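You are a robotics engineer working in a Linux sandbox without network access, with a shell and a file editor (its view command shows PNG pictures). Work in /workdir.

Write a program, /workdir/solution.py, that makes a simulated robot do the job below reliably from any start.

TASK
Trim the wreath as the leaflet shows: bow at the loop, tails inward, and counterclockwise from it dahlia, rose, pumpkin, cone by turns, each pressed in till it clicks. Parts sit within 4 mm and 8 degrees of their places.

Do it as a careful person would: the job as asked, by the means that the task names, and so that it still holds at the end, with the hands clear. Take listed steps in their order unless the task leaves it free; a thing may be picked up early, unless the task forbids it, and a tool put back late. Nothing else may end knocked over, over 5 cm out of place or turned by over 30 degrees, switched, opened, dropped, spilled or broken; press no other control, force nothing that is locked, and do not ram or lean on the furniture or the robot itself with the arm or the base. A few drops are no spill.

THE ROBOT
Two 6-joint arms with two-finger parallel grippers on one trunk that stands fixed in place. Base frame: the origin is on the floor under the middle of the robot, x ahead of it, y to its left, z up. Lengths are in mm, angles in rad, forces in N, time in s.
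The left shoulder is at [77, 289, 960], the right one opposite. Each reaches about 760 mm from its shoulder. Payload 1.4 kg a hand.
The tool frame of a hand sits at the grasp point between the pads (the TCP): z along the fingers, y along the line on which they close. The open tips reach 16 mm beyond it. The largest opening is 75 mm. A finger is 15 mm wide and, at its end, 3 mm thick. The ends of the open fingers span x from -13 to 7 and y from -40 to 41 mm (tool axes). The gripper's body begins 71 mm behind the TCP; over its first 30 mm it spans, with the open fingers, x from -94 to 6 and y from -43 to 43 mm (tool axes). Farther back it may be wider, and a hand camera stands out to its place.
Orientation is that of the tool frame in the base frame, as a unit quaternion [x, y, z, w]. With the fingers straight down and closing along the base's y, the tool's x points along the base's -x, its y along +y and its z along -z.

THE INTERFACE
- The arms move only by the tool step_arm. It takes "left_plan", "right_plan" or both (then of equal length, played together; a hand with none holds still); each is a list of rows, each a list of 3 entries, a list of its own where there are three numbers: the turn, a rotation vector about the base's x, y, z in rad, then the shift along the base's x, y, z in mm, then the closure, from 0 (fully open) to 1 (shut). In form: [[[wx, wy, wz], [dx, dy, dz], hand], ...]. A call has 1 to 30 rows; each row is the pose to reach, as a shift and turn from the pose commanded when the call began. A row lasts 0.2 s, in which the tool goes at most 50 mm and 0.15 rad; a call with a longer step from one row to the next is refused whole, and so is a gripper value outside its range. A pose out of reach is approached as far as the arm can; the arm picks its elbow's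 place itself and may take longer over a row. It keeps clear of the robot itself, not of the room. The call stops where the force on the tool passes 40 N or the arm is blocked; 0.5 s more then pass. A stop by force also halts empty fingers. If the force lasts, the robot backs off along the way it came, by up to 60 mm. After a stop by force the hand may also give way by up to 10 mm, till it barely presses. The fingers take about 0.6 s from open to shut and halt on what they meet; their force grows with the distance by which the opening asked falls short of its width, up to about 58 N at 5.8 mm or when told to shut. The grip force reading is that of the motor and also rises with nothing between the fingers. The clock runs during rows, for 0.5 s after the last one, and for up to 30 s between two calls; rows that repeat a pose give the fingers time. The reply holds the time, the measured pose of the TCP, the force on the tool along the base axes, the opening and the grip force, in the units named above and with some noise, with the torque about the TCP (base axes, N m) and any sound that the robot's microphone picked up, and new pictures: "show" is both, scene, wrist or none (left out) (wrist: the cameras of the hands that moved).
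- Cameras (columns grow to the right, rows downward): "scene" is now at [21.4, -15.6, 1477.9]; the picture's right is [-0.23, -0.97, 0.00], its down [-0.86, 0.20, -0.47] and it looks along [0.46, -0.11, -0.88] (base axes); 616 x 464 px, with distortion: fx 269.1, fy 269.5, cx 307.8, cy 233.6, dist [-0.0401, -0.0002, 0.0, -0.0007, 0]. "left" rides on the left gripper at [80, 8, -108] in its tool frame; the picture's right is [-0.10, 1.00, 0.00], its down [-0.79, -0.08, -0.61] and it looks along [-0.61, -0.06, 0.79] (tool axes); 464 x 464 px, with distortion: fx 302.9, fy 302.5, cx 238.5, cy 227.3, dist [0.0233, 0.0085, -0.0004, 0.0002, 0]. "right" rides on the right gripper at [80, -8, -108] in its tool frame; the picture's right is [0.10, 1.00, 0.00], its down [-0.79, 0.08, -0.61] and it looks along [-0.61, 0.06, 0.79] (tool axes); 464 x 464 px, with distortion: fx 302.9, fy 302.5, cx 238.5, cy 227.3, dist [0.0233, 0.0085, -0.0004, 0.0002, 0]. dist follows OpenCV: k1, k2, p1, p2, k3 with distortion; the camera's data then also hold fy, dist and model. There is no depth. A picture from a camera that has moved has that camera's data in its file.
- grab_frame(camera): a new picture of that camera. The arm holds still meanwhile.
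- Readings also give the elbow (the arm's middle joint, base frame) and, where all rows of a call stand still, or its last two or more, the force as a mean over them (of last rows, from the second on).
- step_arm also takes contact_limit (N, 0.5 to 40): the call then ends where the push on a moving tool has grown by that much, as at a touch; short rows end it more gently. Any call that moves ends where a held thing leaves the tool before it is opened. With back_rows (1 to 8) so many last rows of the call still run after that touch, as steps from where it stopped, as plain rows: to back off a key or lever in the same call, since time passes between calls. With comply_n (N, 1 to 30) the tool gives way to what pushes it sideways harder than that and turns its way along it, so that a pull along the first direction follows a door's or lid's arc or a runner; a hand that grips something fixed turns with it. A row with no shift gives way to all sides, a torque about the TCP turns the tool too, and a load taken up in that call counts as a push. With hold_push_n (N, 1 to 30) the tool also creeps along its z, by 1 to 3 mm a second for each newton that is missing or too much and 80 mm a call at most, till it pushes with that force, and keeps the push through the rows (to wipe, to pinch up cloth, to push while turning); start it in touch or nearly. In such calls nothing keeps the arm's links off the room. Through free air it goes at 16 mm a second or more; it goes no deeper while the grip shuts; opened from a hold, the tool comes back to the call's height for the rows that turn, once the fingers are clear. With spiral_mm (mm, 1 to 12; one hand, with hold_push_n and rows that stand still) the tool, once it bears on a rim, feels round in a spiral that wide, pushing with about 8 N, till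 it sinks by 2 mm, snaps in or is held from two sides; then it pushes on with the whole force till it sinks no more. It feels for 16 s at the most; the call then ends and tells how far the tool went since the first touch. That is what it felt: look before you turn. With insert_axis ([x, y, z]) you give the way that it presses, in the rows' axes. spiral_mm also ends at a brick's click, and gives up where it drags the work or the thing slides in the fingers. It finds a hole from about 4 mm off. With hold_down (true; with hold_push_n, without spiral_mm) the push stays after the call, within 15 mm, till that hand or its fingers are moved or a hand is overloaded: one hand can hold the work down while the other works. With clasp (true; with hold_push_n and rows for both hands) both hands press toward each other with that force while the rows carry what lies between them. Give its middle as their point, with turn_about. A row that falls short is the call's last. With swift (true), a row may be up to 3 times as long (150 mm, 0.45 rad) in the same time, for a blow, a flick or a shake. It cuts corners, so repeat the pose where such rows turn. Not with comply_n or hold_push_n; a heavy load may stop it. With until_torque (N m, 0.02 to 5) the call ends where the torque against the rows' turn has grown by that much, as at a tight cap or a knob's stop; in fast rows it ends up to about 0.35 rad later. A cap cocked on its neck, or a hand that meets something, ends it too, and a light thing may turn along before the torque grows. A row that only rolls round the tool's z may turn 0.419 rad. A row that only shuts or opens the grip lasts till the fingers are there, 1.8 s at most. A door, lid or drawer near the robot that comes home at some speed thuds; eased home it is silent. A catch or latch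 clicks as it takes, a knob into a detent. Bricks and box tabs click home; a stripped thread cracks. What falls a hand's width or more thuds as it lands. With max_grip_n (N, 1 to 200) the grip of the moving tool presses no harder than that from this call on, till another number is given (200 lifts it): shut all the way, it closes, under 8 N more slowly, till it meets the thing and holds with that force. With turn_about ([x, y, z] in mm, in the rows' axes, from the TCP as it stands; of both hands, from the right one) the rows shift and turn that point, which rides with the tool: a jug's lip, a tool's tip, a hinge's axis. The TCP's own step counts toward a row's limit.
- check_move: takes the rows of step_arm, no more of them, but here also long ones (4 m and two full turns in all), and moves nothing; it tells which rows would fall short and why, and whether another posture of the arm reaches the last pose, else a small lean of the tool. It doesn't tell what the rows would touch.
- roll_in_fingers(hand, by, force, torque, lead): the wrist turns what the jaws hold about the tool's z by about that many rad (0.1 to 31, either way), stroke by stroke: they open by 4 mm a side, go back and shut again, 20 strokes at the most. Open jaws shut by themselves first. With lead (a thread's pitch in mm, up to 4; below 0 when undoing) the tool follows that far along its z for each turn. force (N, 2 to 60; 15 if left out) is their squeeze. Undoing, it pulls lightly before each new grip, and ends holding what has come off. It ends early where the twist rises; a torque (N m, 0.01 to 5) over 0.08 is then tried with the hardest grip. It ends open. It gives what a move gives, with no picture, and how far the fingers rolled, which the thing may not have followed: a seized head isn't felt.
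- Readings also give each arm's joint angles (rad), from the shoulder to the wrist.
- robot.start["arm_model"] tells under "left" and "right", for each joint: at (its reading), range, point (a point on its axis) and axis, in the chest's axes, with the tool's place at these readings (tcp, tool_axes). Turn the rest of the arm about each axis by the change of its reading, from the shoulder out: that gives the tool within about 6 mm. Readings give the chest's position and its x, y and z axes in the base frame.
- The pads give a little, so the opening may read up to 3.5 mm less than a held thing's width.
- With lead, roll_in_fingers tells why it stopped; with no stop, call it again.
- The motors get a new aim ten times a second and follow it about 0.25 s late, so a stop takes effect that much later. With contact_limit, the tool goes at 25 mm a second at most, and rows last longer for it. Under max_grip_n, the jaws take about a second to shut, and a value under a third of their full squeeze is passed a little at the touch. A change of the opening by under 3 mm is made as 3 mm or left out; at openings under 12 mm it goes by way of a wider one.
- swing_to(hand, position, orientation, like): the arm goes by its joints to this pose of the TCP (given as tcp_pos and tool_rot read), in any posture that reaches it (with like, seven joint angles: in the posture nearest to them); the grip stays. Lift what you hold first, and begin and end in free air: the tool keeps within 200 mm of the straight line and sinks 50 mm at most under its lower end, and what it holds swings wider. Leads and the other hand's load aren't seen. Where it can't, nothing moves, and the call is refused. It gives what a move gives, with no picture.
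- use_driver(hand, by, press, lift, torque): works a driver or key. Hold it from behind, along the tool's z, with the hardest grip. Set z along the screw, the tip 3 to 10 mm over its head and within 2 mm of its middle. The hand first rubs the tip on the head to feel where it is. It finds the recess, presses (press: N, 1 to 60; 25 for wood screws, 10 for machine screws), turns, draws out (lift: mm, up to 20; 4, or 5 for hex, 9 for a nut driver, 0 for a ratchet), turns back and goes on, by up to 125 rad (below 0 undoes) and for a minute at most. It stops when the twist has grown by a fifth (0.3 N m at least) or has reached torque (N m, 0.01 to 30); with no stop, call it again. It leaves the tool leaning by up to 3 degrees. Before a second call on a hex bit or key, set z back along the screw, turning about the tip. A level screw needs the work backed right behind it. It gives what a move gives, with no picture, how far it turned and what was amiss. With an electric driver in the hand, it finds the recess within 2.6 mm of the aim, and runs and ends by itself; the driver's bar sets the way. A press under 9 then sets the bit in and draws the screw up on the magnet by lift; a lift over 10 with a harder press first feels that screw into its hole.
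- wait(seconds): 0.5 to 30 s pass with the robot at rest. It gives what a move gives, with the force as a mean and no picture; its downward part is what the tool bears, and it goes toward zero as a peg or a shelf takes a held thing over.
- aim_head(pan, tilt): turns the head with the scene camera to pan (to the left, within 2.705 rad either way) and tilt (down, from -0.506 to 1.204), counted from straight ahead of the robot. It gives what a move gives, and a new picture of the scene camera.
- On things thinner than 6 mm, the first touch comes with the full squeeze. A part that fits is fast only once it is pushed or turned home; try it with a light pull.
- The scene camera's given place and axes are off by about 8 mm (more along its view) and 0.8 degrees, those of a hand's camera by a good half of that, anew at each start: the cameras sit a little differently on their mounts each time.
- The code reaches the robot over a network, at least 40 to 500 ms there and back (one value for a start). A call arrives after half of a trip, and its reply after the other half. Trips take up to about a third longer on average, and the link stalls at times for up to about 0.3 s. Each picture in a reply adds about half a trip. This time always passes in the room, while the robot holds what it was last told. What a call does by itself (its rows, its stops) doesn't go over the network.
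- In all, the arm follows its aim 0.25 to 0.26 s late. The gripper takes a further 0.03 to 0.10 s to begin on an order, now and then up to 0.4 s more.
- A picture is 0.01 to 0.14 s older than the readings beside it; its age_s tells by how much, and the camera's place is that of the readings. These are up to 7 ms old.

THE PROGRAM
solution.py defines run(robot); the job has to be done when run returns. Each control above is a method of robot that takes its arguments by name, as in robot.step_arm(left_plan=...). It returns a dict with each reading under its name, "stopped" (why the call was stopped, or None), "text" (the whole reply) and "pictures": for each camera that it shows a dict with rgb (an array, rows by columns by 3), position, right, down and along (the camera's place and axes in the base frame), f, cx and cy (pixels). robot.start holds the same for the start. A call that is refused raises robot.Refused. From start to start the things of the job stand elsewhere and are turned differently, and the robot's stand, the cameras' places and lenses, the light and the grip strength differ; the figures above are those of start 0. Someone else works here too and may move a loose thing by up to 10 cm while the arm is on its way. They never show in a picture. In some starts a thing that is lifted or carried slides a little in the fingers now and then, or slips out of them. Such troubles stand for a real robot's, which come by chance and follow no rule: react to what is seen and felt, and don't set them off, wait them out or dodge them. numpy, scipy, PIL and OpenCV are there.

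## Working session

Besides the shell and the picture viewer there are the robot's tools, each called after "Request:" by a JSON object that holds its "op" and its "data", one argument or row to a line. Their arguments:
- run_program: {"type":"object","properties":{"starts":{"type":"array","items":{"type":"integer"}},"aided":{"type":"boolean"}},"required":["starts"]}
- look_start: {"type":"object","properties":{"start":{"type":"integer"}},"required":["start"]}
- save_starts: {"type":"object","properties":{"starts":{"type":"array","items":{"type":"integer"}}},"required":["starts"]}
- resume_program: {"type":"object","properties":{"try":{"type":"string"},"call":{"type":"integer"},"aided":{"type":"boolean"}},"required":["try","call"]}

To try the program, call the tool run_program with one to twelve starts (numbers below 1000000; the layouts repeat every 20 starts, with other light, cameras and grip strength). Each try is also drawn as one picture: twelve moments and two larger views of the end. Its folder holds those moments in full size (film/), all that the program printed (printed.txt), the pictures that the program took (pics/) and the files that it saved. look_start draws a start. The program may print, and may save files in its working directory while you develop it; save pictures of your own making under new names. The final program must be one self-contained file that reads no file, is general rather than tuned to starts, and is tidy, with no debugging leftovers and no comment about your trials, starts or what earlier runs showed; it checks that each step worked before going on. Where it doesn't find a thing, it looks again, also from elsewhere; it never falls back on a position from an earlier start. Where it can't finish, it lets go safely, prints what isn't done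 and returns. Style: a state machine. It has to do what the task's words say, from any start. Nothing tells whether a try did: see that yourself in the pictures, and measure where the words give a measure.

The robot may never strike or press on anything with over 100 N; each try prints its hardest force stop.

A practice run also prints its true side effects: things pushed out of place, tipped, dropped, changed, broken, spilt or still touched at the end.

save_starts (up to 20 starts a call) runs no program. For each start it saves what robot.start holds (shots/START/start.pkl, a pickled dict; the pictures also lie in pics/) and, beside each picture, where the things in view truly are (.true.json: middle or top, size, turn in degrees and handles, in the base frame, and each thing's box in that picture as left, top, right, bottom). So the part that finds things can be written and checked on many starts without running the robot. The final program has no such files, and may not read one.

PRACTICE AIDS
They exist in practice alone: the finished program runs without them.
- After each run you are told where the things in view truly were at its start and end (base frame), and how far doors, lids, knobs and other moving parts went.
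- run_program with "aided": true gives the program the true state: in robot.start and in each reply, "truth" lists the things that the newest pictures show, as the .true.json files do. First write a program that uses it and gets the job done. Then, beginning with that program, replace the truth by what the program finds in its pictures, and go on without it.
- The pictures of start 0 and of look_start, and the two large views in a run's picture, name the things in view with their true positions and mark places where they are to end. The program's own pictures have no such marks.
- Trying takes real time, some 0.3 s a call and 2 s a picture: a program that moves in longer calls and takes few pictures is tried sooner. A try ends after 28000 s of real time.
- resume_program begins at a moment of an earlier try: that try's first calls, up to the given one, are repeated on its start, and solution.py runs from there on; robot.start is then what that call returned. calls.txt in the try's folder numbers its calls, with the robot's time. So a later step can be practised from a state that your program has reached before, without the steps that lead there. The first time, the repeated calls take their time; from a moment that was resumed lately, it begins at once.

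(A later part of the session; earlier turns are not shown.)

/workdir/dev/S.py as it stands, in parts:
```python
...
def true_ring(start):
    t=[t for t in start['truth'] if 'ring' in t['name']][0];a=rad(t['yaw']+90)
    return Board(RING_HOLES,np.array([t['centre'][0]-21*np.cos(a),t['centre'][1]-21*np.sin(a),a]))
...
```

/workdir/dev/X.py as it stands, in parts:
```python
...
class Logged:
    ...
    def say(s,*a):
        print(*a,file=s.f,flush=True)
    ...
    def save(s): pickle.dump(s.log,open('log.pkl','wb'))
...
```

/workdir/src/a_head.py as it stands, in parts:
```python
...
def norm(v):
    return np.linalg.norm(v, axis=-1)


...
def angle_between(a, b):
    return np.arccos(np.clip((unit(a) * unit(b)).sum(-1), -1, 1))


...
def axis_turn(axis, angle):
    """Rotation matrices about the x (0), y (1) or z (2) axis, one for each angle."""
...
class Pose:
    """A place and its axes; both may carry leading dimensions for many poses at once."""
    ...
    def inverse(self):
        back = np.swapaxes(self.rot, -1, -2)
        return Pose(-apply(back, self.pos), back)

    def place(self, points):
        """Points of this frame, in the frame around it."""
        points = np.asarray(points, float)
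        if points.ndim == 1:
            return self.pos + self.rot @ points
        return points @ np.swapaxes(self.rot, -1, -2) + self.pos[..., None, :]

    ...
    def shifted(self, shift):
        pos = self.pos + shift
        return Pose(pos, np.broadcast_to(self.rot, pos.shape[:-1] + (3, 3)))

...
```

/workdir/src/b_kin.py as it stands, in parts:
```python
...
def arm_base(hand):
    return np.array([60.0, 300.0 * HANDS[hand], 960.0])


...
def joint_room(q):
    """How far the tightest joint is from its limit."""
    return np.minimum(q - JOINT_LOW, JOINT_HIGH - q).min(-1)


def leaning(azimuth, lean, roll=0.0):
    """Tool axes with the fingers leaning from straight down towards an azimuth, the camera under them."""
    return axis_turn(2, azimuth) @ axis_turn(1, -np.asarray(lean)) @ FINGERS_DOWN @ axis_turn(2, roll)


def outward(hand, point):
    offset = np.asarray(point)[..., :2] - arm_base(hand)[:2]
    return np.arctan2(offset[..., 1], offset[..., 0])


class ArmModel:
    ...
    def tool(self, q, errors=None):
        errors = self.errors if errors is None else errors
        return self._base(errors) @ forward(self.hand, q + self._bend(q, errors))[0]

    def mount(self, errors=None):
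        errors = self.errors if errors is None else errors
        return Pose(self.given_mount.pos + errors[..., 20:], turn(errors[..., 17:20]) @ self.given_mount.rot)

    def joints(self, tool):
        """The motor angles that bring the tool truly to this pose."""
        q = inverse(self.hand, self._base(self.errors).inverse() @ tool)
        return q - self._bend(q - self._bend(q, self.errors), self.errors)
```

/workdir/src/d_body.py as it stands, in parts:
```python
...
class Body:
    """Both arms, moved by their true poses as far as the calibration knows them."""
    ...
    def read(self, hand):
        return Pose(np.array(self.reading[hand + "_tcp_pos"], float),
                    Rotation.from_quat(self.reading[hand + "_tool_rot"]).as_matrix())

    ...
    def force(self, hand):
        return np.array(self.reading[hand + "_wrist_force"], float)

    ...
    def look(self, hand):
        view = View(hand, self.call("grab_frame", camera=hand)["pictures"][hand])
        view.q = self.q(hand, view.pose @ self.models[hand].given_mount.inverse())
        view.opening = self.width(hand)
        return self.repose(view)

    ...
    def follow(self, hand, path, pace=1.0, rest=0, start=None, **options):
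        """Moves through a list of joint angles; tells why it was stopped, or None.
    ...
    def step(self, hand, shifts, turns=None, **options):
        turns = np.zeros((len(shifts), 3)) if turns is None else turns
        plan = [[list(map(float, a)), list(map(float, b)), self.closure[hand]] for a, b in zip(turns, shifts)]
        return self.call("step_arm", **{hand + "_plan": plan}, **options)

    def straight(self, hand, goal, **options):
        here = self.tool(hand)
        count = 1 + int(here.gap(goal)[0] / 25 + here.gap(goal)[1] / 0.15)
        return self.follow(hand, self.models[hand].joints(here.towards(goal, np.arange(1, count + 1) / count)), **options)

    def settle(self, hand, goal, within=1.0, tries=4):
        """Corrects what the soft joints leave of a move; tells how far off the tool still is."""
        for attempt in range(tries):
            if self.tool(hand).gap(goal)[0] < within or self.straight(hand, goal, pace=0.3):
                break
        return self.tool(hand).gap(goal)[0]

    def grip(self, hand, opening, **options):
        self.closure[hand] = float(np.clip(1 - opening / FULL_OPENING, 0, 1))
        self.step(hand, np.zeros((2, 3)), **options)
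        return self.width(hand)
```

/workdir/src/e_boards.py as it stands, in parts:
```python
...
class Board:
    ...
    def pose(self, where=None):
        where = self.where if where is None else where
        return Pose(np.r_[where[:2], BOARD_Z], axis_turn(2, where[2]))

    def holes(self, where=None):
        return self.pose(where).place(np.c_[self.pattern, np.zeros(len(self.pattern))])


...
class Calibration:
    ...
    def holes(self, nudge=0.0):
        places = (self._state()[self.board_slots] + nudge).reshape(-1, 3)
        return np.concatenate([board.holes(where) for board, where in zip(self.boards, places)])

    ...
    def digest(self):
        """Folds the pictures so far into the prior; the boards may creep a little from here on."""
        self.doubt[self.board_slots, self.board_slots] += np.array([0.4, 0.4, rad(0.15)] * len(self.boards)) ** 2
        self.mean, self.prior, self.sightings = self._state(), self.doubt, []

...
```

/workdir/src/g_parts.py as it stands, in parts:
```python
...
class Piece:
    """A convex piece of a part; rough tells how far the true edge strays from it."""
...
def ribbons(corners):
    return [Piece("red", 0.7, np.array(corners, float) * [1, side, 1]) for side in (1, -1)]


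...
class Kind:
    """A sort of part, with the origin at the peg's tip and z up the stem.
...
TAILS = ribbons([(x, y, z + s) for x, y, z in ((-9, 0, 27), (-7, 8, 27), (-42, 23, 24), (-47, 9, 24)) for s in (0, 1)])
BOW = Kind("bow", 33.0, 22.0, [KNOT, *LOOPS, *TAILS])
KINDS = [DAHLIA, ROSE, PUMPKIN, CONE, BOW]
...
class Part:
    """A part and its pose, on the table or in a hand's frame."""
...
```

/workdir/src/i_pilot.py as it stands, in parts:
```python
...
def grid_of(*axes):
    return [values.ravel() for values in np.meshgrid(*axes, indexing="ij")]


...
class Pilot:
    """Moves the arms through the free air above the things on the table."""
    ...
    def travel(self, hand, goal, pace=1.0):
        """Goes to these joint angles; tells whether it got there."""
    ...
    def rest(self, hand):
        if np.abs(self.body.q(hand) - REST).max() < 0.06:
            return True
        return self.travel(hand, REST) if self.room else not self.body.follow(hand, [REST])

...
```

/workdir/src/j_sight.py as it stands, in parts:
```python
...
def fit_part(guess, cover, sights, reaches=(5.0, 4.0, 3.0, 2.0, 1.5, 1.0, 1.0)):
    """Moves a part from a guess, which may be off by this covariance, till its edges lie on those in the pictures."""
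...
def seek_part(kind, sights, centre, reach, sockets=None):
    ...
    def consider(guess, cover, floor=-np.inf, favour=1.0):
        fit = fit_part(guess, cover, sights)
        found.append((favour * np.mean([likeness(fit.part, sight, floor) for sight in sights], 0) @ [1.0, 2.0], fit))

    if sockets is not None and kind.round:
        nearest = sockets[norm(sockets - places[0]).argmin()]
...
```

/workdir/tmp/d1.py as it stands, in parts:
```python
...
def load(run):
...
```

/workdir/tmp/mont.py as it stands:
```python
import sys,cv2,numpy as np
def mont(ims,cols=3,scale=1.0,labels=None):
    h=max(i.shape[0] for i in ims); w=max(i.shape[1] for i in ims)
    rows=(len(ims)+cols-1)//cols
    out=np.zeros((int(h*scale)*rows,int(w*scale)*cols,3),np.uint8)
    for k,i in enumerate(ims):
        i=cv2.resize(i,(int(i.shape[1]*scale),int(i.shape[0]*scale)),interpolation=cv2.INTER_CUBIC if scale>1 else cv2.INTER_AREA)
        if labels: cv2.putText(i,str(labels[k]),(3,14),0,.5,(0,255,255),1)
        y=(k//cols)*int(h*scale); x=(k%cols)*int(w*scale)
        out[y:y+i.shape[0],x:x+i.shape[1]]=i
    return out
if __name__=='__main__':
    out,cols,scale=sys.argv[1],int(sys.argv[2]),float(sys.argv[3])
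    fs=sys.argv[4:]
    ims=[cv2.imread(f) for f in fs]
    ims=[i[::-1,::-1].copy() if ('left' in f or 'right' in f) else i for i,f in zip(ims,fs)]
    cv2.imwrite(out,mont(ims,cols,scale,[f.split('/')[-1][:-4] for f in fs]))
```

```bash
cd /workdir; sed -n '/^# ----.*/!p' solution.py | tail -120; cat tmp/f1.py tmp/d1.py tmp/show.py; cat tmp/c2.py | head -40
```

```text
import sys; sys.path.insert(0,'/workdir/dev')
from X import *
def run(robot):
    R=Logged(robot);rng=np.random.default_rng(1)
    try:
        b=Body.__new__(Body);b.robot=R;b.reading=dict(robot.start);b.closure=dict.fromkeys(HANDS,0.)
        b.models,C,room,b.play=pickle.load(open('/workdir/runs/010_start7/state.pkl','rb'));P=Pilot(b);P.room=room
        def local(h):
            v=b.look(h);n=C.add(v);C.digest();fix=v.tool@b.models[h].mount()@v.pose.inverse();R.say('holes',len(n),'fix',fix.place(v.tool.pos)-v.tool.pos);return fix
        for h,kind,xy,lean,hole in (('right',DAHLIA,(376,-246),30,13),('left',PUMPKIN,(375,305),45,3)):
            R.say('=====',kind.name);m=b.models[h];H=C.holes();j=norm(H[:,:2]-xy).argmin()
            part=Pose(H[j]-12*UP,np.eye(3));rot=leaning(outward(h,H[j]),rad(lean));G=Pose(part.place(kind.waist*UP)-rot[:,2]*5,rot)
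            P.travel(h,m.joints(G.shifted([0,0,80])));fix=local(h);part=fix@Pose(C.holes()[j]-12*UP,np.eye(3));G=Pose(part.place(kind.waist*UP)-rot[:,2]*5,rot)
            b.straight(h,G,pace=.5);R.say('settle',b.settle(h,G,.8));b.grip(h,0);held=b.tool(h).inverse()@part;R.say('held',held.place(kind.waist*UP))
            held.pos[1]-=held.place(kind.waist*UP)[1]
            b.straight(h,b.tool(h).shifted([0,0,90]),pace=.4);P.loads[h]=Part(kind,held)
            def goal(fix,off):
                p=room.ring.holes()[hole];yaw=outward(h,p)-outward(h,H[j]);return (fix@Pose(p+off,axis_turn(2,yaw)))@held.inverse()
            P.travel(h,m.joints(goal(Pose(np.zeros(3),np.eye(3)),[0,0,80])));b.straight(h,goal(Pose(np.zeros(3),np.eye(3)),[0,0,12]),pace=.5);fix=local(h)
            def tip(): return (b.tool(h)@held).pos-fix.place(room.ring.holes()[hole])
            J=lambda p:m.joints(goal(fix,p));hole_at=np.zeros(2)
            aim=None
            for i in range(20):
                a=rng.uniform(0,7);t=np.r_[hole_at+rng.uniform(.5,2.5)*np.array([np.cos(a),np.sin(a)]),0]
                if aim is not None: b.follow(h,[b.q(h),J(tip()*[1,1,0]+9*UP)],pace=.3,start=aim,rest=1)
                b.follow(h,[J(t+9*UP),J(t+3*UP)],pace=.2,rest=1);free=tip()
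                q0=b.q(h);Jr=lambda d:q0+J(np.r_[t[:2],0]+d)-J(np.r_[t[:2],free[2]])
                ff=joint_strain(h,q0,held.pos,-1.5*UP);A=3. if i%2 else 4.5
                ph=np.arange(1,21)*np.pi/4;rr=A*np.minimum(np.arange(1,21)/12,np.arange(19,-1,-1)/3).clip(0,1)
                rows=[Jr([0,0,(free[2]-1.5)/2]),Jr([0,0,-1.5]),Jr([0,0,-1.5])+ff/2]+[Jr([r*np.cos(p),r*np.sin(p),-1.5])+ff for r,p in zip(rr,ph)]
                o=forward(h,q0)[0];w=forward(h,np.array(rows))[0];b.step(h,w.pos-o.pos,turn_vector(w.rot@o.rot.T));aim=rows[-1];at=tip()
                R.say('PECK',A,'off',free[:2]-hole_at,'%.2f'%norm(free[:2]-hole_at),'land',at-np.r_[hole_at,0],'%.2f'%norm(at[:2]-hole_at),b.force(h))
                if at[2]<-2.5: hole_at=.4*hole_at+.6*at[:2]
            b.follow(h,[b.q(h)],pace=.3,start=aim)
            b.follow(h,[J(tip()*[1,1,0]+10*UP),J(40*UP)],pace=.3);b.look(h);P.rest(h)
    finally: R.save()
from c2 import *
K={k.name:k for k in KINDS};K['ribbon']=BOW
def draw(part,sight,size=200,span=48):
    p=sight.project(part.middle*.7+.3*part.pose.pos);z=size/(2*span*sight.scale(part.middle));A=np.array([[-z,0,size/2+z*p[0]],[0,-z,size/2+z*p[1]]])
    im=cv2.warpAffine((255*np.clip(sight.view.rgb[...,::-1]/190,0,1)**.7).astype(np.uint8),A,(size,size),flags=cv2.INTER_CUBIC)
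    pts,nr,idx,off,cl=find_edges(part,sight,1.)
    for q,c in zip(sight.project(pts)@A[:,:2].T+A[:,2],cl): cv2.circle(im,tuple(np.int32(q*8)),5,(255,255,0) if c>.5 else (255,0,255),-1,cv2.LINE_AA,3)
    return im
def cases(s):
    L,M,V,room,T,_=load('008_start%d'%s);W=whites(V,room);d=np.r_[room.ring.where[:2]-true_ring(L[0][2]).where[:2],0];G={}
    for l in open('runs/008_start%d/dev.txt'%s):
        if l.startswith('VIEW'): G.setdefault(l.rsplit(None,1)[0],[]).append(int(l.split()[-1]))
    for key,calls in G.items():
        c=np.array(key.split('[')[1].strip(' ]').split(),float);t=min(T,key=lambda t:norm(c-t['centre']))
        cases.holes=np.vstack([r.holes() for r in room.racks]);yield K[key.split()[1]],t,c+d,[Sight(v,W[v.camera],[(v.tool,v.opening)]) for v in V if v.call in calls]
if __name__=='__main__':
  ims=[];lab=[]
  for s in map(int,sys.argv[1:]):
    for kind,t,c,ss in cases(s):
        t0=time.time();f,sc=seek_part(kind,ss[:2],np.r_[c[:2]+[6,-5],772],[21,21,18],cases.holes);p=f.part;h=kind.corners[:,2].max() if kind is not PUMPKIN else 60
        print(s,kind.name,len(ss),'tilt %.0f true %d'%(np.degrees(angle_between(p.axis,UP)),t.get('tilt',0)),'err',p.pose.place(h/2*UP)-c,'score %.0f head %.2f stem %.0f'%(sc,f.head,f.stem),'doubt %.1f %.1f'%(np.degrees(f.tilt_doubt),f.place_doubt),'t %.1f'%(time.time()-t0))
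        for x in ss[:2]: ims.append(draw(p,x,190));lab.append(kind.name[:3])
  cv2.imwrite('tmp/m.png',mont(ims,8,1,lab))
import sys;sys.path.insert(0,'/workdir/dev')
from X import *
def load(run):
    L=pickle.load(open('/workdir/runs/%s/log.pkl'%run,'rb'));M=models_of(L[0][2])
    e,w,t=pickle.load(open('/workdir/runs/'+run+'/cal.pkl','rb'))
    for h in HANDS: M[h].errors=e[h][0]
    V=log_views(L,M)
    for v in V: repose(v,M)
    room=find_room([v for v in V if v.camera=='scene'][1])
    scene_boards=[b.holes() for b in [room.ring]+room.racks]
    for b,x in zip([room.ring]+room.racks,w): b.where=x
    T=[]
    for n,k,r in L:
        for t in r.get('truth',[]):
            if ('pick' in t['name'] or 'bow' in t['name']) and not any(u['name']==t['name'] and norm(np.array(u['centre'])-t['centre'])<10 for u in T): T.append(t)
    return L,M,V,room,T,np.vstack(scene_boards)
if __name__=='__main__':
  for s in (0,3,4,7,13):
    L,M,V,room,T,_=load('008_start%d'%s);holes=np.vstack([b.holes() for b in [room.ring]+room.racks])
    print(s,len(T),'ring err',room.ring.where-true_ring(L[0][2]).where,[r.where*[1,1,57.3] for r in room.racks])
    for h in HANDS:
        print(h,np.degrees(M[h].errors[:9]),M[h].errors[9:12],np.degrees(M[h].errors[12:17]),M[h].errors[17:])
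        res=[]
        for v in V:
            if v.camera!=h or v.call<4: continue
            sp=find_holes(v.rgb)
            if not len(sp): continue
            d=norm(sp[:,None]-v.project(holes));ok=d.min(1)<8
            if ok.any(): res.append(np.median(d.min(1)[ok]))
        print('   ',np.round(res,1))
import sys;sys.path.insert(0,'/workdir/dev')
from X import *
L=pickle.load(open('/workdir/runs/'+sys.argv[1]+'/log.pkl','rb'));cols=int(sys.argv[2]);sc=float(sys.argv[3]);ims=[];lab=[]
for c in map(int,sys.argv[4:]):
    for cam,p in L[c][2]['pictures'].items():
        if L[c][0]=='grab_frame' and cam!=L[c][1]['camera']: continue
        im=up(View(cam,p));ims.append((255*np.clip(im/215,0,1)**.8).astype(np.uint8));lab.append('%d %s'%(c,cam[0]))
cv2.imwrite('/workdir/tmp/m.png',mont(ims,cols,sc,lab))
from d1 import *
t=time.time()
def whites(V,room):
    W={}
    for cam in ('scene','left','right'):
        a=[]
        for v in V:
            if v.camera!=cam: continue
            P=np.r_[room.ring.where[:2],740]+np.random.default_rng(0).uniform(-40,40,(30,3))*[1,1,0];px=v.project(P);ok=v.inside(px,3)&((cam=='scene')|in_open_view(v.pose.local(P)))
            if ok.any(): a.append(sample(v.rgb,px[ok]))
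        W[cam]=np.median(np.vstack(a),0)
    return W
if __name__=='__main__':
  ims=[];lab=[]
  for s,cs in ((3,(45,69,93)),(4,(51,61,97)),(13,(47,63,75))):
    L,M,V,room,T,_=load('008_start%d'%s);W=whites(V,room)
    for v in V:
        if v.call in cs or (v.call-1 in cs and not any(u.call==v.call-1 for u in V)):
            m=colour_maps(v.rgb,W[v.camera]);im=np.zeros(v.rgb.shape)
            for n,c in (('green',(0,255,0)),('red',(0,0,255)),('orange',(0,160,255)),('brown',(255,0,255)),('pale',(90,90,90))): im+=np.clip(2*m[n]-1,0,1)[...,None]*c
            im[...,0]+=(np.abs(m['red']-.5)<.1)*120
            ims+=[up(v),im.clip(0,255).astype(np.uint8)[::-1,::-1].copy()];lab+=['%d:%d'%(s,v.call),'']
  cv2.imwrite('tmp/m.png',mont(ims,6,.55,lab))
```

```bash
cd /workdir; ls shots/0 shots/0/pics; python3 tmp/show.py 010_start7 1 2 3; cp tmp/m.png tmp/m0.png; head -c 1500 shots/0/pics/000_scene.true.json; head -30 runs/010_start7/dev.txt | cut -c1-200
```

```text
shots/0:
pics
start.pkl

shots/0/pics:
000_left.json
000_left.png
000_left.true.json
000_right.json
000_right.png
000_right.true.json
000_scene.json
000_scene.png
000_scene.true.json
{"time_s": 0.0, "things": [{"name": "wreath ring", "centre": [431.0, -80.0, 749.0], "size": [332.0, 374.0, 18.0], "yaw": -90.0, "tilt": 0, "foot_top_z": [740.0, 758.0], "box": [245, 184, 351, 286]}, {"name": "dahlia pick", "centre": [486.0, -563.0, 762.0], "size": [49.0, 47.0, 43.0], "yaw": -58.0, "tilt": 0, "foot_top_z": [740.0, 783.0], "box": [424, 178, 436, 190]}, {"name": "rose pick", "centre": [358.0, 236.0, 770.0], "size": [40.0, 44.0, 48.0], "yaw": -90.0, "tilt": 0, "foot_top_z": [746.0, 794.0], "box": [184, 260, 200, 275]}, {"name": "pumpkin pick", "centre": [435.0, -315.0, 776.0], "size": [43.0, 44.0, 60.0], "yaw": -90.0,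 "tilt": 0, "foot_top_z": [746.0, 806.0], "box": [361, 202, 375, 214]}, {"name": "cone pick", "centre": [276.0, 282.0, 759.0], "size": [44.0, 44.0, 71.0], "yaw": -78.0, "tilt": 82, "foot_top_z": [724.0, 794.0], "box": [170, 290, 188, 314]}, {"name": "dahlia pick", "centre": [506.0, 291.0, 762.0], "size": [49.0, 47.0, 43.0], "yaw": -48.0, "tilt": 0, "foot_top_z": [740.0, 783.0], "box": [167, 223, 181, 236]}, {"name": "rose pick", "centre": [518.0, 156.0, 770.0], "size": [40.0, 44.0, 48.0], "yaw": -90.0, "tilt": 0, "foot_top_z": [746.0, 794.0]}, {"name": "pumpkin pick", "centre": [336.0, -483.0, 758.0], "size": [43.0, 44.0, 60.0], "yaw": -30.0, "tilt": 57, "foot_top_z": [716.0, 800.0], "box": [418, 221, 435, 234]}, {"name": "cone pick", "centre": [275.0, -315.0, 781.0], "size": [44.0, 44.0, 71.0], "yaw": -90.0, "tilt": 0, "foot_top_z": [746.0, 817.0],  #1 step_arm left {} 13 [ 206.2 -272.3  306.5] -> [485.2, 302.7, 1265.3] F [1.0, -0.2, 0.2] w 75.1 0.1 t 3.3 []
 #2 step_arm right {} 12 [ 162.4 -211.2  306.6] -> [484.2, -299.3, 1264.2] F [1.3, -0.1, 1.1] w 75.1 0.1 t 6.5 []
 #3 aim_head None {'pan': 0.0, 'tilt': 1.0} t 7.8 []
[491.   67.5   0. ] [array([500. , 337.5,   0. ]), array([ 501. , -214.5,    0. ])] [ 542. -350.    0.] [791.  132.5   0.1] -458.0 300.0
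left 622 candidates
 #4 step_arm left {} 15 [ -27.8 -134.1 -317.1] -> [456.8, 166.8, 950.3] F [-0.3, -0.1, -0.2] w 75.1 0.0 t 16.4 []
 #5 look {'camera': 'left'}
holes [ 3  4  6  7  2  1  8  9  0 10 16 12 14 13] [ 0.37  0.53  1.27  1.19  1.49 -0.95]
 #6 step_arm left {} 10 [-58.7  12.8 -16.1] -> [398.3, 178.7, 932.1] F [0.2, -0.6, 0.3] w 75.1 0.2 t 19.6 []
 #7 look {'camera': 'left'}
holes [ 4 16  5 15 14  6 12  7  8 10 11  9] [ 0.3  -0.2   2.41  0.3   1.24 -1.97]
 #8 step_arm left {} 10 [-81.1 -69.6 -29.6] -> [316.8, 109.4, 903.2] F [0.5, 1.2, 0.5] w 75.1 0.1 t 22.9 []
 #9 look {'camera': 'left'}
holes [ 1  8  9 10] [ 0.98 -0.11  2.5   0.05  2.14 -0.45]
 #10 step_arm left {} 17 [ 87.7 112.3   0.4] -> [404.3, 221.0, 903.3] F [-0.3, 0.6, 0.2] w 75.1 0.0 t 27.8 []
 #11 look {'camera': 'left'}
holes [14  6  5  4  2  1] [-0.17  0.29  2.07  0.46  0.74  0.42]
 #12 step_arm left {} 7 [-73.8 -79.2   1.4] -> [331.0, 142.8, 905.2] F [0.2, 0.7, 0.4] w 75.1 0.0 t 30.6 []
 #13 look {'camera': 'left'}
holes [14 15  8  0  7  6  2  4  3 22] [ 0.32 -0.35  2.8  -0.17  1.43  1.46]
 #14 step_arm left {} 8 [  22.  -147.5   23.5] -> [351.5, -5.4, 929.6] F [-0.1, -0.2, 0.0] w 75.1 0.0 t 33.4 []
 #15 look {'camera': 'left'}
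holes [ 9 14 15  8 16  7  6  5  4] [0.98 0.41 1.59 1.01 2.25 1.9 ]
 #16 step_arm left {} 8 [ 81.   13.5 -19.9] -> [434.4, 7.6, 910.7] F [1.4, -2.4, 1.2] w 75.1 0.1 t 36.4 []
 #17 look {'camera': 'left'}
holes [12  5  4 13  3 14  2 15  1 16  0] [0.77 0.98 0.67 1.47 2.09 1.  ]
 #18 step_arm left {} 15 [-80.5 390.2  -3. ] -> [353.2, 398.2, 904.9] F [0.4, 0.7, 0.2] w 75.1 0.0 t 40.7 []
 #19 look {'camera': 'left'}
holes [18 20 22 23  5] [-0.45  0.    2.13  0.85  1.07 -1.77]
 #20 step_arm left {} 6 [200.1 -19.8  14.9] -> [552.2, 378.4, 921.1] F [-0.4, -0.3, 0.0] w 75.1 0.0 t 43.2 []
```

View /workdir/tmp/m0.png

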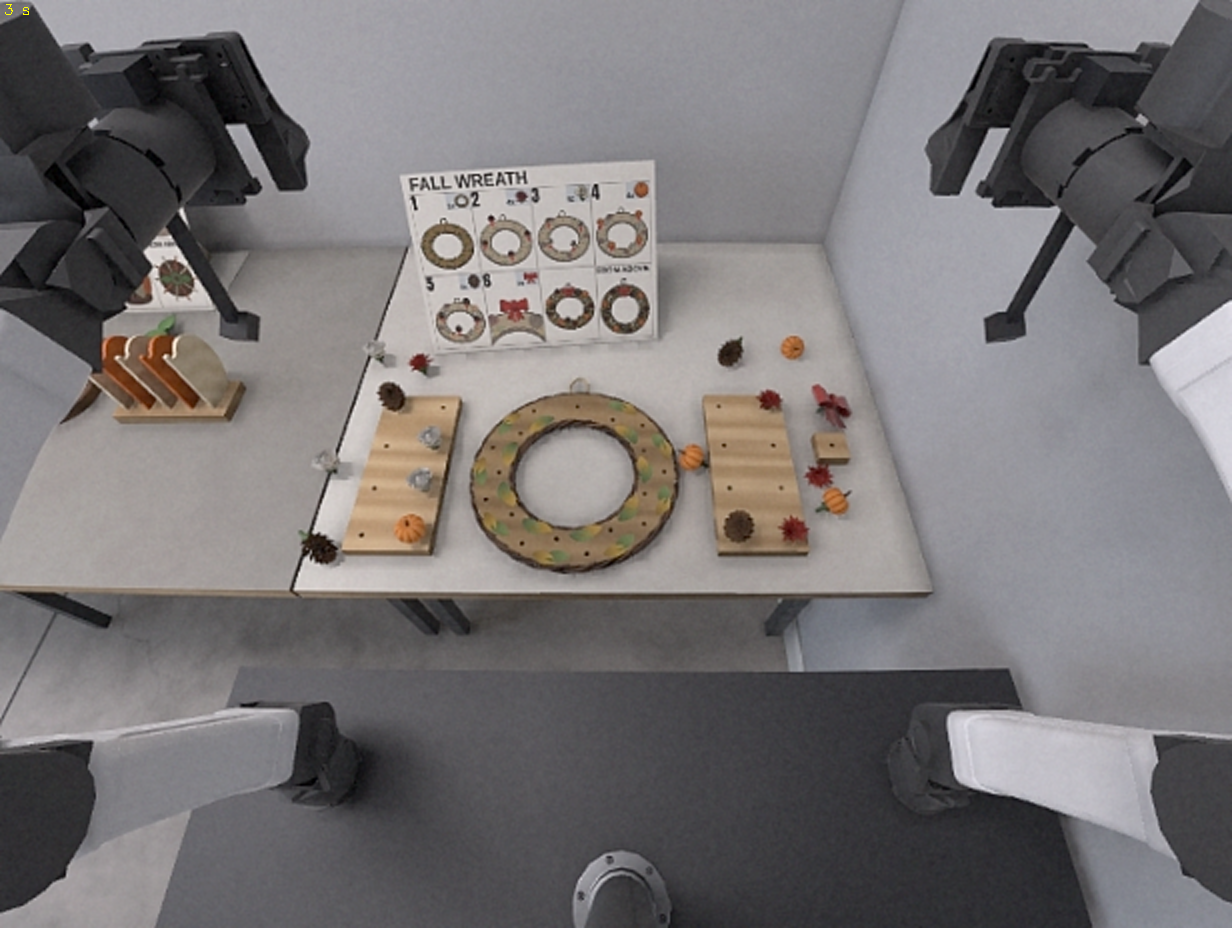

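```bash
cd /workdir; grep -l spiral runs/*/dev.txt runs/*/calls.txt; python3 - <<'E'
import re
s=open('src/g_parts.py').read()
a=s.index('KNOT = ');b=s.index('BOW = Kind')
s=s[:a]+'''KNOT = Piece("red", 0.5, np.array([(x, y, z) for inset, heights in ((0, (24, 39.5)), (3, (21, 42.5))) for z in heights
                                   for a, b in ((10.4 - inset, 5.8 - inset), (7.4 - inset, 8.8 - inset))
                                   for x in (a, -a) for y in (b, -b)], float))
LOOPS = ribbons([(side * half, y, z) for y, half, *heights in ((8, 8.5, 26.7, 35.4), (24, 14.9, 24, 40.2),
                                                               (36, 18.3, 24.5, 39.8), (42.1, 18.8, 30, 33))
                 for side in (1, -1) for z in heights])
TAILS = [piece for edge in (((-9.3, -1.1), (-49.2, 8.4)), ((-6.1, 12.3), (-43.6, 26.9)))
         for piece in ribbons([(x, y, z) for x, y in (*edge, (-41.7, 15.8), (-7.7, 5.6)) for z in (23.2, 24.2)])]
'''+s[b:]
s=s.replace('BOW = Kind("bow", 33.0, 22.0','BOW = Kind("bow", 33.0, 21.0')
open('src/g_parts.py','w').write(s)
s=open('src/j_sight.py').read()
s=s.replace('''        fit = fit_part(guess, cover, sights)
        found.append(''','''        fit = fit_part(guess, cover, sights)
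        if favour == 1 and sockets is not None and kind.round and angle_between(fit.part.axis, UP) < rad(35):
            return
        found.append(''')
open('src/j_sight.py','w').write(s)
E
cat > tmp/g1.py <<'E'
import sys;sys.path.insert(0,'/workdir/dev')
from S import *
for s in range(20):
    st=pickle.load(open('shots/%d/start.pkl'%s,'rb'))
    import json
    T=json.load(open('shots/%d/pics/000_scene.true.json'%s))['things'];ring=true_ring({'truth':T})
    P=Pose(ring.holes()[0]-14*UP,ring.pose().rot);out=[]
    for h in HANDS:
        best={}
        for psi in (0,15,30,45):
            az,lam=grid_of(rad([90-psi,90+psi,-90-psi,-90+psi]),rad(np.arange(-35,56,5)))
            rot=P.rot@leaning(az,lam);tool=Pose(P.place(33*UP)-7*rot[...,2],rot);jr=joint_room(inverse(h,tool))
            best[psi]='%5.2f/%3d'%(jr.max(),np.degrees(lam[jr.argmax()]))
        out.append('%s r%d '%(h[0],norm((P.pos-arm_base(h))[:2]))+' '.join(best.values()))
    print('%2d'%s,ring.where[:2].round(),'%4d'%np.degrees(ring.where[2]),*out,sep='  ')
E
python3 tmp/g1.py
```

```text
runs/007_start7/dev.txt
 0  [410. -80.]     0  l r612  0.57/ 55  0.86/ 55  1.01/ 55  1.03/ 55  r r528  0.75/ 40  0.93/ 35  1.08/ 35  1.21/ 40
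 1  [452.  35.]    -1  l r586  0.38/ 55  0.77/ 50  0.95/ 50  1.09/ 55  r r619  0.26/ 55  0.76/ 55  0.96/ 55  1.01/ 55
 2  [419.  13.]    -6  l r573  0.53/ 55  0.78/ 45  1.00/ 45  1.13/ 55  r r572  0.73/ 50  0.96/ 45  1.11/ 50  1.14/ 50
 3  [410.  20.]     0  l r555  0.71/ 45  0.90/ 40  1.06/ 40  1.18/ 50  r r576  0.69/ 50  0.89/ 45  1.06/ 45  1.12/ 50
 4  [461. -29.]     8  l r614  0.55/ 55  0.86/ 55  1.00/ 55  1.03/ 55  r r603 -0.28/ 55  0.57/ 55  0.82/ 55  1.02/ 55
 5  [460.  20.]     0  l r599  0.27/ 55  0.72/ 55  0.95/ 50  1.06/ 55  r r619  0.05/ 55  0.71/ 55  0.95/ 55  1.00/ 55
 6  [407.  -5.]     0  l r566  0.69/ 50  0.90/ 45  1.08/ 45  1.15/ 50  r r560  0.70/ 45  0.89/ 45  1.07/ 45  1.17/ 50
 7  [487.  75.]     0  l r600 -0.22/ 55  0.65/ 55  0.86/ 50  1.04/ 55  r r671 -0.44/ 55 -0.13/ 55  0.50/ 55  0.66/ 55
 8  [477. -67.]     3  l r654 -0.25/ 55  0.44/ 55  0.71/ 55  0.83/ 55  r r597 -0.23/ 55  0.64/ 55  0.87/ 50  1.05/ 55
 9  [487. -19.]    -2  l r644 -0.38/ 55  0.31/ 55  0.70/ 55  0.87/ 55  r r621 -0.19/ 55  0.62/ 55  0.90/ 55  0.99/ 55
10  [485. -43.]     2  l r649 -0.28/ 55  0.42/ 55  0.72/ 55  0.86/ 55  r r613 -0.28/ 55  0.55/ 55  0.86/ 55  1.00/ 55
11  [410.  70.]     0  l r532  0.75/ 40  0.91/ 35  1.06/ 35  1.20/ 40  r r606  0.61/ 55  0.85/ 55  1.02/ 55  1.05/ 55
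12  [410.  70.]     1  l r531  0.78/ 40  0.93/ 35  1.07/ 35  1.20/ 40  r r607  0.57/ 55  0.84/ 55  1.02/ 55  1.05/ 55
13  [510. -30.]     0  l r667 -0.52/ 55 -0.17/ 55  0.47/ 55  0.67/ 55  r r639 -0.43/ 55  0.23/ 55  0.69/ 55  0.88/ 55
14  [413.  60.]     1  l r538  0.73/ 45  0.92/ 40  1.07/ 40  1.21/ 45  r r603  0.58/ 55  0.82/ 55  1.03/ 55  1.06/ 55
15  [474.  37.]    -3  l r607 -0.22/ 55  0.63/ 55  0.86/ 55  1.02/ 55  r r636 -0.16/ 55  0.61/ 55  0.85/ 55  0.95/ 55
16  [516.  67.]    -3  l r632 -0.55/ 55 -0.13/ 55  0.64/ 55  0.88/ 55  r r687 -0.56/ 55 -0.25/ 55  0.26/ 55  0.48/ 55
17  [423.  21.]    -4  l r570  0.56/ 55  0.82/ 45  1.00/ 45  1.14/ 55  r r583  0.70/ 50  0.89/ 50  1.08/ 50  1.12/ 55
18  [470.  61.]     3  l r587  0.37/ 55  0.77/ 50  0.95/ 50  1.09/ 55  r r653 -0.36/ 55  0.29/ 55  0.66/ 55  0.82/ 55
19  [502.  51.]   178  l r396  1.04/ 25  1.05/ 20  1.04/ 14  1.06/ 14  r r473  1.12/ 29  1.11/ 35  1.07/ 29  1.04/ 25
```

```bash
cd /workdir; grep -n -B2 -A3 spiral runs/007_start7/dev.txt | cut -c1-420; ls runs/007_start7 | head -20; tail -30 runs/011_start7/dev.txt | cut -c1-220
```

```text
190- #149 look {'camera': 'left'}
191-ABOVE 149 [-0.75  0.91  3.49]
192: #150 step_arm left {'hold_push_n': 20, 'spiral_mm': 5} 10 [0. 0. 0.] -> [412.1, 172.4, 789.6] F [0.0, -0.7, 7.1] w 37.1 17.5 t 230.9 ['the left tool went since the first touch: [0.9, 2.2, -5.5]']
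193-[ 2.23  4.6  -2.92]
194- #151 look {'camera': 'left'}
195- #152 step_arm left {} 2 [0. 0. 0.] -> [411.6, 171.7, 790.4] F [0.3, 0.3, 0.9] w 75.1 0.0 t 233.1 []
cal.pkl
calls.txt
dev.txt
film
film.png
log.pkl
pics
printed.txt
solution.py
 #178 step_arm left {} 1 [ 0.1  0.1 -0.7] -> [559.5, 167.8, 801.9] F [0.3, 0.7, 0.7] w 38.3 59.8 t 313.3 []
above [-0.02 -0.01  3.12]
 #179 step_arm left {} 7 [-10.2   2.7 -20.8] -> [558.8, 168.8, 798.1] F [-2.1, -0.5, 4.3] w 38.3 59.9 t 315.4 []
PECK 0 [-0.82  1.42 -0.68] [-2.1 -0.5  4.3]
 #180 step_arm left {} 3 [10.2 -2.7 20.8] -> [559.1, 168.5, 800.6] F [1.4, -1.4, 0.1] w 38.3 60.0 t 316.9 []
 #181 look {'camera': 'left'}
 #182 step_arm left {} 5 [-15.8   5.5  -8.7] -> [553.7, 170.3, 799.2] F [0.8, -0.9, 1.1] w 38.3 59.9 t 319.1 []
PRESS 5 [-6.96  4.07  0.44] [ 0.8 -0.9  1.1] [0.94 1.93 0.58]
 #183 step_arm left {} 6 [-20.4   5.8 -14.7] -> [549.4, 171.8, 798.4] F [1.8, -0.2, 2.4] w 38.3 60.1 t 321.0 []
PRESS 8 [-12.02   5.35  -0.33] [ 1.8 -0.2  2.4] [1.18 2.88 0.58]
 #184 step_arm left {} 6 [-25.    6.5 -16.9] -> [546.0, 172.7, 797.4] F [2.0, -1.2, 6.3] w 38.3 60.3 t 323.0 []
PRESS 12 [-15.77   6.53  -1.29] [ 2.  -1.2  6.3] [1.36 3.43 0.63]
 #185 step_arm left {} 6 [-24.4   6.5 -15. ] -> [542.2, 173.5, 796.0] F [3.7, -1.0, 7.8] w 38.3 59.3 t 325.0 []
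PRESS 16 [-19.8    7.86  -2.65] [ 3.7 -1.   7.8] [1.53 3.92 0.72]
 #186 step_arm left {} 6 [-24.8   6.6 -12.9] -> [551.7, 171.1, 803.5] F [0.2, -0.6, -0.9] w 38.3 60.0 t 327.4 ['stopped in row 6 (left hand): the arm was blocked; the commanded pose is now the measured one']
PRESS 20 [-8.06  5.36  4.76] [ 0.2 -0.6 -0.9] [0.81 0.85 0.9 ]
 #187 step_arm left {} 6 [-28.2   7.7 -14.3] -> [534.4, 175.8, 798.2] F [2.3, -1.4, 2.4] w 38.3 59.3 t 329.4 []
PRESS 25 [-27.36  10.8   -0.4 ] [ 2.3 -1.4  2.4] [1.61 3.79 1.19]
 #188 look {'camera': 'left'}
 #189 step_arm left {} 14 [124.2 -31.7  99.7] -> [634.9, 150.8, 880.9] F [0.1, 0.7, -0.1] w 38.3 59.7 t 333.3 []
relaxed [ 88.64 -18.35  84.11] [ 0.1  0.7 -0.1]
 #190 step_arm left {} 2 [0. 0. 0.] -> [635.8, 150.1, 882.1] F [-0.1, 0.0, 0.7] w 54.4 0.1 t 334.7 ['heard: thud']
 #191 step_arm left {} 4 [-0.2  0.1 80.1] -> [634.3, 150.5, 955.1] F [-1.8, 0.7, -0.8] w 54.4 0.1 t 336.2 []
 #192 look {'camera': 'left'}
 #193 step_arm left {} 2 [0. 0. 0.] -> [635.3, 150.3, 959.0] F [1.0, 0.3, 0.2] w 75.1 0.2 t 338.0 []
 #194 step_arm left {} 10 [-150.7  148.7  306.6] -> [484.9, 298.3, 1269.6] F [-0.6, 0.0, -0.2] w 75.1 0.0 t 340.8 []
 #195 step_arm left {} 12 [ -86.1 -294.2 -317.4] -> [399.7, 6.1, 952.4] F [0.4, -0.3, 1.2] w 75.1 0.2 t 343.9 []
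 #196 step_arm right {} 15 [ -92.4  149.5 -318.4] -> [393.6, -148.6, 950.7] F [0.2, 0.2, 0.6] w 74.5 0.1 t 347.7 []
 #197 check_move None {} t None ['every row is in reach']
every row is in reach
```

```bash
cd /workdir; cat > solution.py <<'E'
import sys; sys.path.insert(0,'/workdir/dev')
from X import *
def run(robot):
    R=Logged(robot);rng=np.random.default_rng(1)
    try:
        b=Body.__new__(Body);b.robot=R;b.reading=dict(robot.start);b.closure=dict.fromkeys(HANDS,0.)
        b.models,C,room,b.play=pickle.load(open('/workdir/runs/010_start7/state.pkl','rb'));P=Pilot(b);P.room=room
        def local(h):
            v=b.look(h);n=C.add(v);C.digest();fix=v.tool@b.models[h].mount()@v.pose.inverse();R.say('holes',len(n),'fix',fix.place(v.tool.pos)-v.tool.pos);return fix
        for h,kind,xy,lean,hole in (('right',DAHLIA,(376,-246),30,11),('left',PUMPKIN,(375,305),48,1)):
            R.say('=====',kind.name);m=b.models[h];H=C.holes();j=norm(H[:,:2]-xy).argmin()
            part=Pose(H[j]-12*UP,np.eye(3));rot=leaning(outward(h,H[j]),rad(lean));G=Pose(part.place(kind.waist*UP)-rot[:,2]*5,rot)
            P.travel(h,m.joints(G.shifted([0,0,80])));fix=local(h);part=fix@Pose(C.holes()[j]-12*UP,np.eye(3));G=Pose(part.place(kind.waist*UP)-rot[:,2]*5,rot)
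            b.straight(h,G,pace=.5);R.say('settle',b.settle(h,G,.8));b.grip(h,0);held=b.tool(h).inverse()@part;R.say('held',held.place(kind.waist*UP))
            held.pos[1]-=held.place(kind.waist*UP)[1]
            b.straight(h,b.tool(h).shifted([0,0,90]),pace=.4);P.loads[h]=Part(kind,held)
            def goal(fix,off):
                p=room.ring.holes()[hole];yaw=outward(h,p)-outward(h,H[j]);return (fix@Pose(p+off,axis_turn(2,yaw)))@held.inverse()
            I=Pose(np.zeros(3),np.eye(3))
            P.travel(h,m.joints(goal(I,[0,0,80])))
            def tip(): return (b.tool(h)@held).pos-fix.place(room.ring.holes()[hole])
            J=lambda p:m.joints(goal(fix,p))
            for i in range(7):
                b.straight(h,goal(I,[0,0,14]),pace=.5);fix=local(h)
                a=rng.uniform(0,7);t=np.r_[2.5*np.array([np.cos(a),np.sin(a)]),0]
                b.follow(h,[J(t+9*UP),J(t+2*UP)],pace=.2,rest=1);free=tip()
                r=b.step(h,np.zeros((10,3)),hold_push_n=9,spiral_mm=[6,9][i%2],insert_axis=[0,0,-1])
                R.say('SPIRAL off',free,'land',tip(),b.force(h));b.look(h)
                if i==6 or 'snap' in r['text']: break
                b.follow(h,[J(tip()*[1,1,0]+14*UP)],pace=.3,rest=1)
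            if 'snap' not in r['text']:
                r=b.step(h,np.zeros((10,3)),hold_push_n=24,insert_axis=[0,0,-1],spiral_mm=1);R.say('PRESS',tip());b.look(h)
            b.grip(h,60);b.straight(h,b.tool(h).shifted([0,0,90]),pace=.4);P.loads[h]=None;b.look(h);P.rest(h)
    finally: R.save()
E
```

```text
(no output)
```

Request:
{"op": "resume_program", "data": {
  "try": "010_start7",
  "call": 41,
  "aided": true
}}

```text
start 7: the program ran to its end; ended at 481 s after 112 calls; force stops 2, the hardest at 40 N; side effects: none; picture: runs/015_start7/film.png
truly, at the start (base frame, mm): wreath ring middle [508.0, 75.0, 749.0], turned -90.0 degrees; dahlia pick middle [486.0, -315.0, 754.0], turned -126.0 degrees; rose pick middle [496.0, 464.0, 764.0], turned 158.0 degrees; pumpkin pick middle [510.0, -114.0, 758.0], turned 20.0 degrees; cone pick middle [357.0, 449.0, 761.0], turned 153.0 degrees; dahlia pick middle [707.0, 362.0, 762.0], turned 65.0 degrees; rose pick middle [737.0, 446.0, 764.0], turned 131.0 degrees; pumpkin pick middle [430.0, -321.0, 758.0], turned 54.0 degrees; cone pick middle [375.0, -165.0, 781.0], turned -90.0 degrees; dahlia pick middle [616.0, -246.0, 768.0], turned -90.0 degrees; rose pick middle [538.0, 306.0, 770.0], turned -90.0 degrees; pumpkin pick middle [375.0, 305.0, 776.0], turned -90.0 degrees; cone pick middle [615.0, 385.0, 781.0], turned -90.0 degrees; dahlia pick middle [376.0, -246.0, 768.0], turned -90.0 degrees; rose pick middle [458.0, 306.0, 770.0], turned -90.0 degrees; cone pick middle [744.0, -201.0, 762.0], turned -157.0 degrees
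truly, at the end (base frame, mm): wreath ring middle [520.0, 72.0, 749.0], turned -92.0 degrees; dahlia pick middle [486.0, -315.0, 754.0], turned -126.0 degrees; rose pick middle [496.0, 464.0, 764.0], turned 158.0 degrees; pumpkin pick middle [509.0, -114.0, 758.0], turned 21.0 degrees; cone pick middle [357.0, 449.0, 761.0], turned 153.0 degrees; dahlia pick middle [707.0, 362.0, 762.0], turned 65.0 degrees; rose pick middle [737.0, 446.0, 764.0], turned 131.0 degrees; pumpkin pick middle [430.0, -321.0, 758.0], turned 54.0 degrees; cone pick middle [375.0, -165.0, 781.0], turned -90.0 degrees; dahlia pick middle [616.0, -246.0, 768.0], turned -90.0 degrees; rose pick middle [538.0, 306.0, 770.0], turned -90.0 degrees; pumpkin pick middle [616.0, 148.0, 776.0], turned -100.0 degrees; cone pick middle [615.0, 385.0, 781.0], turned -90.0 degrees; dahlia pick middle [404.0, -32.0, 766.0], turned -67.0 degrees; rose pick middle [458.0, 306.0, 770.0], turned -90.0 degrees; pumpkin pick middle [756.0, -313.0, 758.0], turned -47.0 degrees
```

```bash
cd /workdir; grep -E "SPIRAL|spiral|PRESS|=====|heard|stopped|fix" runs/015_start7/dev.txt | cut -c1-330
```

```text
===== dahlia
holes 9 fix [-0.13  0.09  0.09]
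holes 11 fix [ 0.07 -0.06 -0.3 ]
 #13 step_arm right {'hold_push_n': 9, 'spiral_mm': 6, 'insert_axis': [0, 0, -1]} 10 [0. 0. 0.] -> [393.0, -26.7, 797.1] F [-1.4, 1.1, 8.2] w 46.4 59.9 t 120.4 ['the right tool went since the first touch: [2.9, 0.5, -0.3]']
SPIRAL off [-2.37 -0.7   2.7 ] land [ 2.65  2.12 -0.26] [-1.4  1.1  8.2]
holes 6 fix [-2.38 -0.73 -0.99]
 #19 step_arm right {'hold_push_n': 9, 'spiral_mm': 9, 'insert_axis': [0, 0, -1]} 10 [0. 0. 0.] -> [394.7, -29.9, 797.1] F [-0.1, 1.2, 5.9] w 46.4 59.7 t 143.5 ['the right tool went since the first touch: [2.2, -0.4, -0.4]']
SPIRAL off [4.69 1.24 6.09] land [9.01 2.99 0.59] [-0.1  1.2  5.9]
holes 8 fix [-1.55 -0.58  0.02]
 #25 step_arm right {'hold_push_n': 9, 'spiral_mm': 6, 'insert_axis': [0, 0, -1]} 10 [0. 0. 0.] -> [386.9, -33.7, 796.8] F [-0.2, 1.2, 7.6] w 46.4 59.9 t 166.3 ['the right tool went since the first touch: [2.4, 0.0, -0.5]']
SPIRAL off [-3.05 -2.12  2.77] land [ 1.35  0.16 -0.76] [-0.2  1.2  7.6]
holes 9 fix [-0.6   0.08 -0.11]
 #31 step_arm right {'hold_push_n': 9, 'spiral_mm': 9, 'insert_axis': [0, 0, -1]} 10 [0. 0. 0.] -> [392.4, -30.5, 797.0] F [-0.4, -0.1, 7.5] w 46.4 59.4 t 189.4 ['the right tool went since the first touch: [2.2, -0.4, -0.5]']
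SPIRAL off [3.21 1.75 4.85] land [ 7.92  4.21 -0.61] [-0.4 -0.1  7.5]
holes 9 fix [-0.44  0.25  0.1 ]
 #37 step_arm right {'hold_push_n': 9, 'spiral_mm': 6, 'insert_axis': [0, 0, -1]} 10 [0. 0. 0.] -> [383.8, -32.0, 797.0] F [-0.6, 1.0, 8.5] w 46.4 59.4 t 212.5 ['the right tool went since the first touch: [2.5, -0.1, -0.3]']
SPIRAL off [-6.06 -0.1   4.21] land [-1.11  1.85 -0.79] [-0.6  1.   8.5]
holes 7 fix [ 0.44 -0.21  0.4 ]
 #43 step_arm right {'hold_push_n': 9, 'spiral_mm': 9, 'insert_axis': [0, 0, -1]} 10 [0. 0. 0.] -> [390.4, -31.0, 796.8] F [-0.8, 0.8, 9.6] w 46.4 58.9 t 235.8 ['the right tool went since the first touch: [2.3, -0.1, -0.3]']
SPIRAL off [1.08 3.1  7.64] land [ 5.08  4.58 -1.42] [-0.8  0.8  9.6]
holes 7 fix [-0.43  0.39 -0.03]
 #49 step_arm right {'hold_push_n': 9, 'spiral_mm': 6, 'insert_axis': [0, 0, -1]} 10 [0. 0. 0.] -> [393.9, -31.9, 783.5] F [-3.5, -1.2, 9.5] w 46.3 58.7 t 259.8 ['the right tool went since the first touch: [1.6, 0.4, -0.7]']
SPIRAL off [2.99 0.11 7.66] land [  6.75  -0.13 -13.87] [-3.5 -1.2  9.5]
 #51 step_arm right {'hold_push_n': 24, 'insert_axis': [0, 0, -1], 'spiral_mm': 1} 10 [0. 0. 0.] -> [393.8, -31.7, 783.3] F [-3.8, -1.1, 9.2] w 46.3 58.6 t 277.2 ['the right tool went since the first touch: [0.1, 0.0, 0.0]']
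PRESS [  7.11  -0.29 -14.1 ]
 #53 step_arm right {} 2 [0. 0. 0.] -> [393.9, -32.4, 781.3] F [0.2, 0.0, -0.5] w 60.3 0.1 t 278.5 ['stopped in row 2 (right hand): the force on the tool passed its limit at 40 N (the readings are from after the stop); the commanded pose is now the measured one']
===== pumpkin
holes 4 fix [0.15 0.27 0.14]
holes 3 fix [-0.1  -0.06 -0.04]
 #69 step_arm left {'hold_push_n': 9, 'spiral_mm': 6, 'insert_axis': [0, 0, -1]} 10 [0. 0. 0.] -> [597.3, 147.7, 791.1] F [0.4, 0.4, -0.4] w 40.9 60.3 t 319.3 ['the left tool went since the first touch: [-3.6, 3.7, -7.0]', 'stopped in row 10 (left hand): it sank and bears again, or is held from two sides; the commanded pose is n
SPIRAL off [-2.3   0.36  1.18] land [ 6.26  0.9  -5.61] [ 0.4  0.4 -0.4]
holes 3 fix [0.81 0.15 0.59]
 #75 step_arm left {'hold_push_n': 9, 'spiral_mm': 9, 'insert_axis': [0, 0, -1]} 10 [0. 0. 0.] -> [604.8, 147.7, 793.2] F [-5.9, 1.6, 11.6] w 40.9 59.7 t 343.6 ['the left tool went since the first touch: [-2.0, 1.2, -1.3]']
SPIRAL off [ 0.26 -1.21  8.88] land [10.77 -2.69 -4.24] [-5.9  1.6 11.6]
holes 0 fix [-0.  0. -0.]
 #81 step_arm left {'hold_push_n': 9, 'spiral_mm': 6, 'insert_axis': [0, 0, -1]} 10 [0. 0. 0.] -> [594.0, 154.5, 794.9] F [-4.9, -0.3, 8.4] w 40.7 59.9 t 366.1 ['the left tool went since the first touch: [1.6, 0.7, -0.2]']
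SPIRAL off [-11.91   5.45  -2.33] land [-9.34  7.05 -3.35] [-4.9 -0.3  8.4]
holes 0 fix [0. 0. 0.]
 #87 step_arm left {'hold_push_n': 9, 'spiral_mm': 9, 'insert_axis': [0, 0, -1]} 10 [0. 0. 0.] -> [598.2, 156.2, 794.2] F [-4.7, -0.3, 9.0] w 40.9 59.1 t 388.3 ['the left tool went since the first touch: [3.3, 0.6, -0.3]']
SPIRAL off [-8.12  7.31 -1.95] land [-0.73  7.61 -3.79] [-4.7 -0.3  9. ]
holes 0 fix [-0.  0.  0.]
 #93 step_arm left {'hold_push_n': 9, 'spiral_mm': 6, 'insert_axis': [0, 0, -1]} 10 [0. 0. 0.] -> [597.2, 149.6, 793.4] F [-5.9, 0.2, 12.6] w 40.9 59.4 t 411.2 ['the left tool went since the first touch: [3.2, 0.2, -0.4]']
SPIRAL off [-10.32   0.38  -2.27] land [-1.27 -0.41 -4.46] [-5.9  0.2 12.6]
holes 0 fix [-0.  0.  0.]
 #99 step_arm left {'hold_push_n': 9, 'spiral_mm': 9, 'insert_axis': [0, 0, -1]} 10 [0. 0. 0.] -> [592.2, 155.9, 792.5] F [-5.8, -0.7, 11.9] w 40.7 60.0 t 433.6 ['the left tool went since the first touch: [0.4, 0.7, -0.1]']
SPIRAL off [-11.49   5.61  -3.44] land [-6.98  7.1  -5.46] [-5.8 -0.7 11.9]
holes 0 fix [0. 0. 0.]
 #105 step_arm left {'hold_push_n': 9, 'spiral_mm': 6, 'insert_axis': [0, 0, -1]} 10 [0. 0. 0.] -> [603.0, 149.1, 791.4] F [-6.2, 0.2, 10.8] w 40.7 59.8 t 456.7 ['the left tool went since the first touch: [0.2, 0.3, 0.2]']
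SPIRAL off [-1.01  0.36 -4.13] land [ 6.   -0.52 -6.32] [-6.2  0.2 10.8]
 #107 step_arm left {'hold_push_n': 24, 'insert_axis': [0, 0, -1], 'spiral_mm': 1} 10 [0. 0. 0.] -> [602.9, 148.9, 791.5] F [-2.1, 0.8, 9.1] w 40.7 59.3 t 474.0 ['the left tool went since the first touch: [0.2, 0.3, 0.1]']
PRESS [ 7.94  1.12 -5.94]
 #109 step_arm left {} 2 [0. 0. 0.] -> [595.5, 152.2, 778.1] F [0.3, 0.3, -0.9] w 59.8 0.1 t 475.5 ['stopped in row 1 (left hand): the force on the tool passed its limit at 40 N (the readings are from after the stop); the commanded pose is now the measured one']
```

```bash
cd /workdir; grep -n -o -E "heard[^']*" runs/015_start7/dev.txt; python3 tmp/show.py 015_start7 4 0.7 50 52 55 66 70 76 106 111
```

```text
(no output)
```

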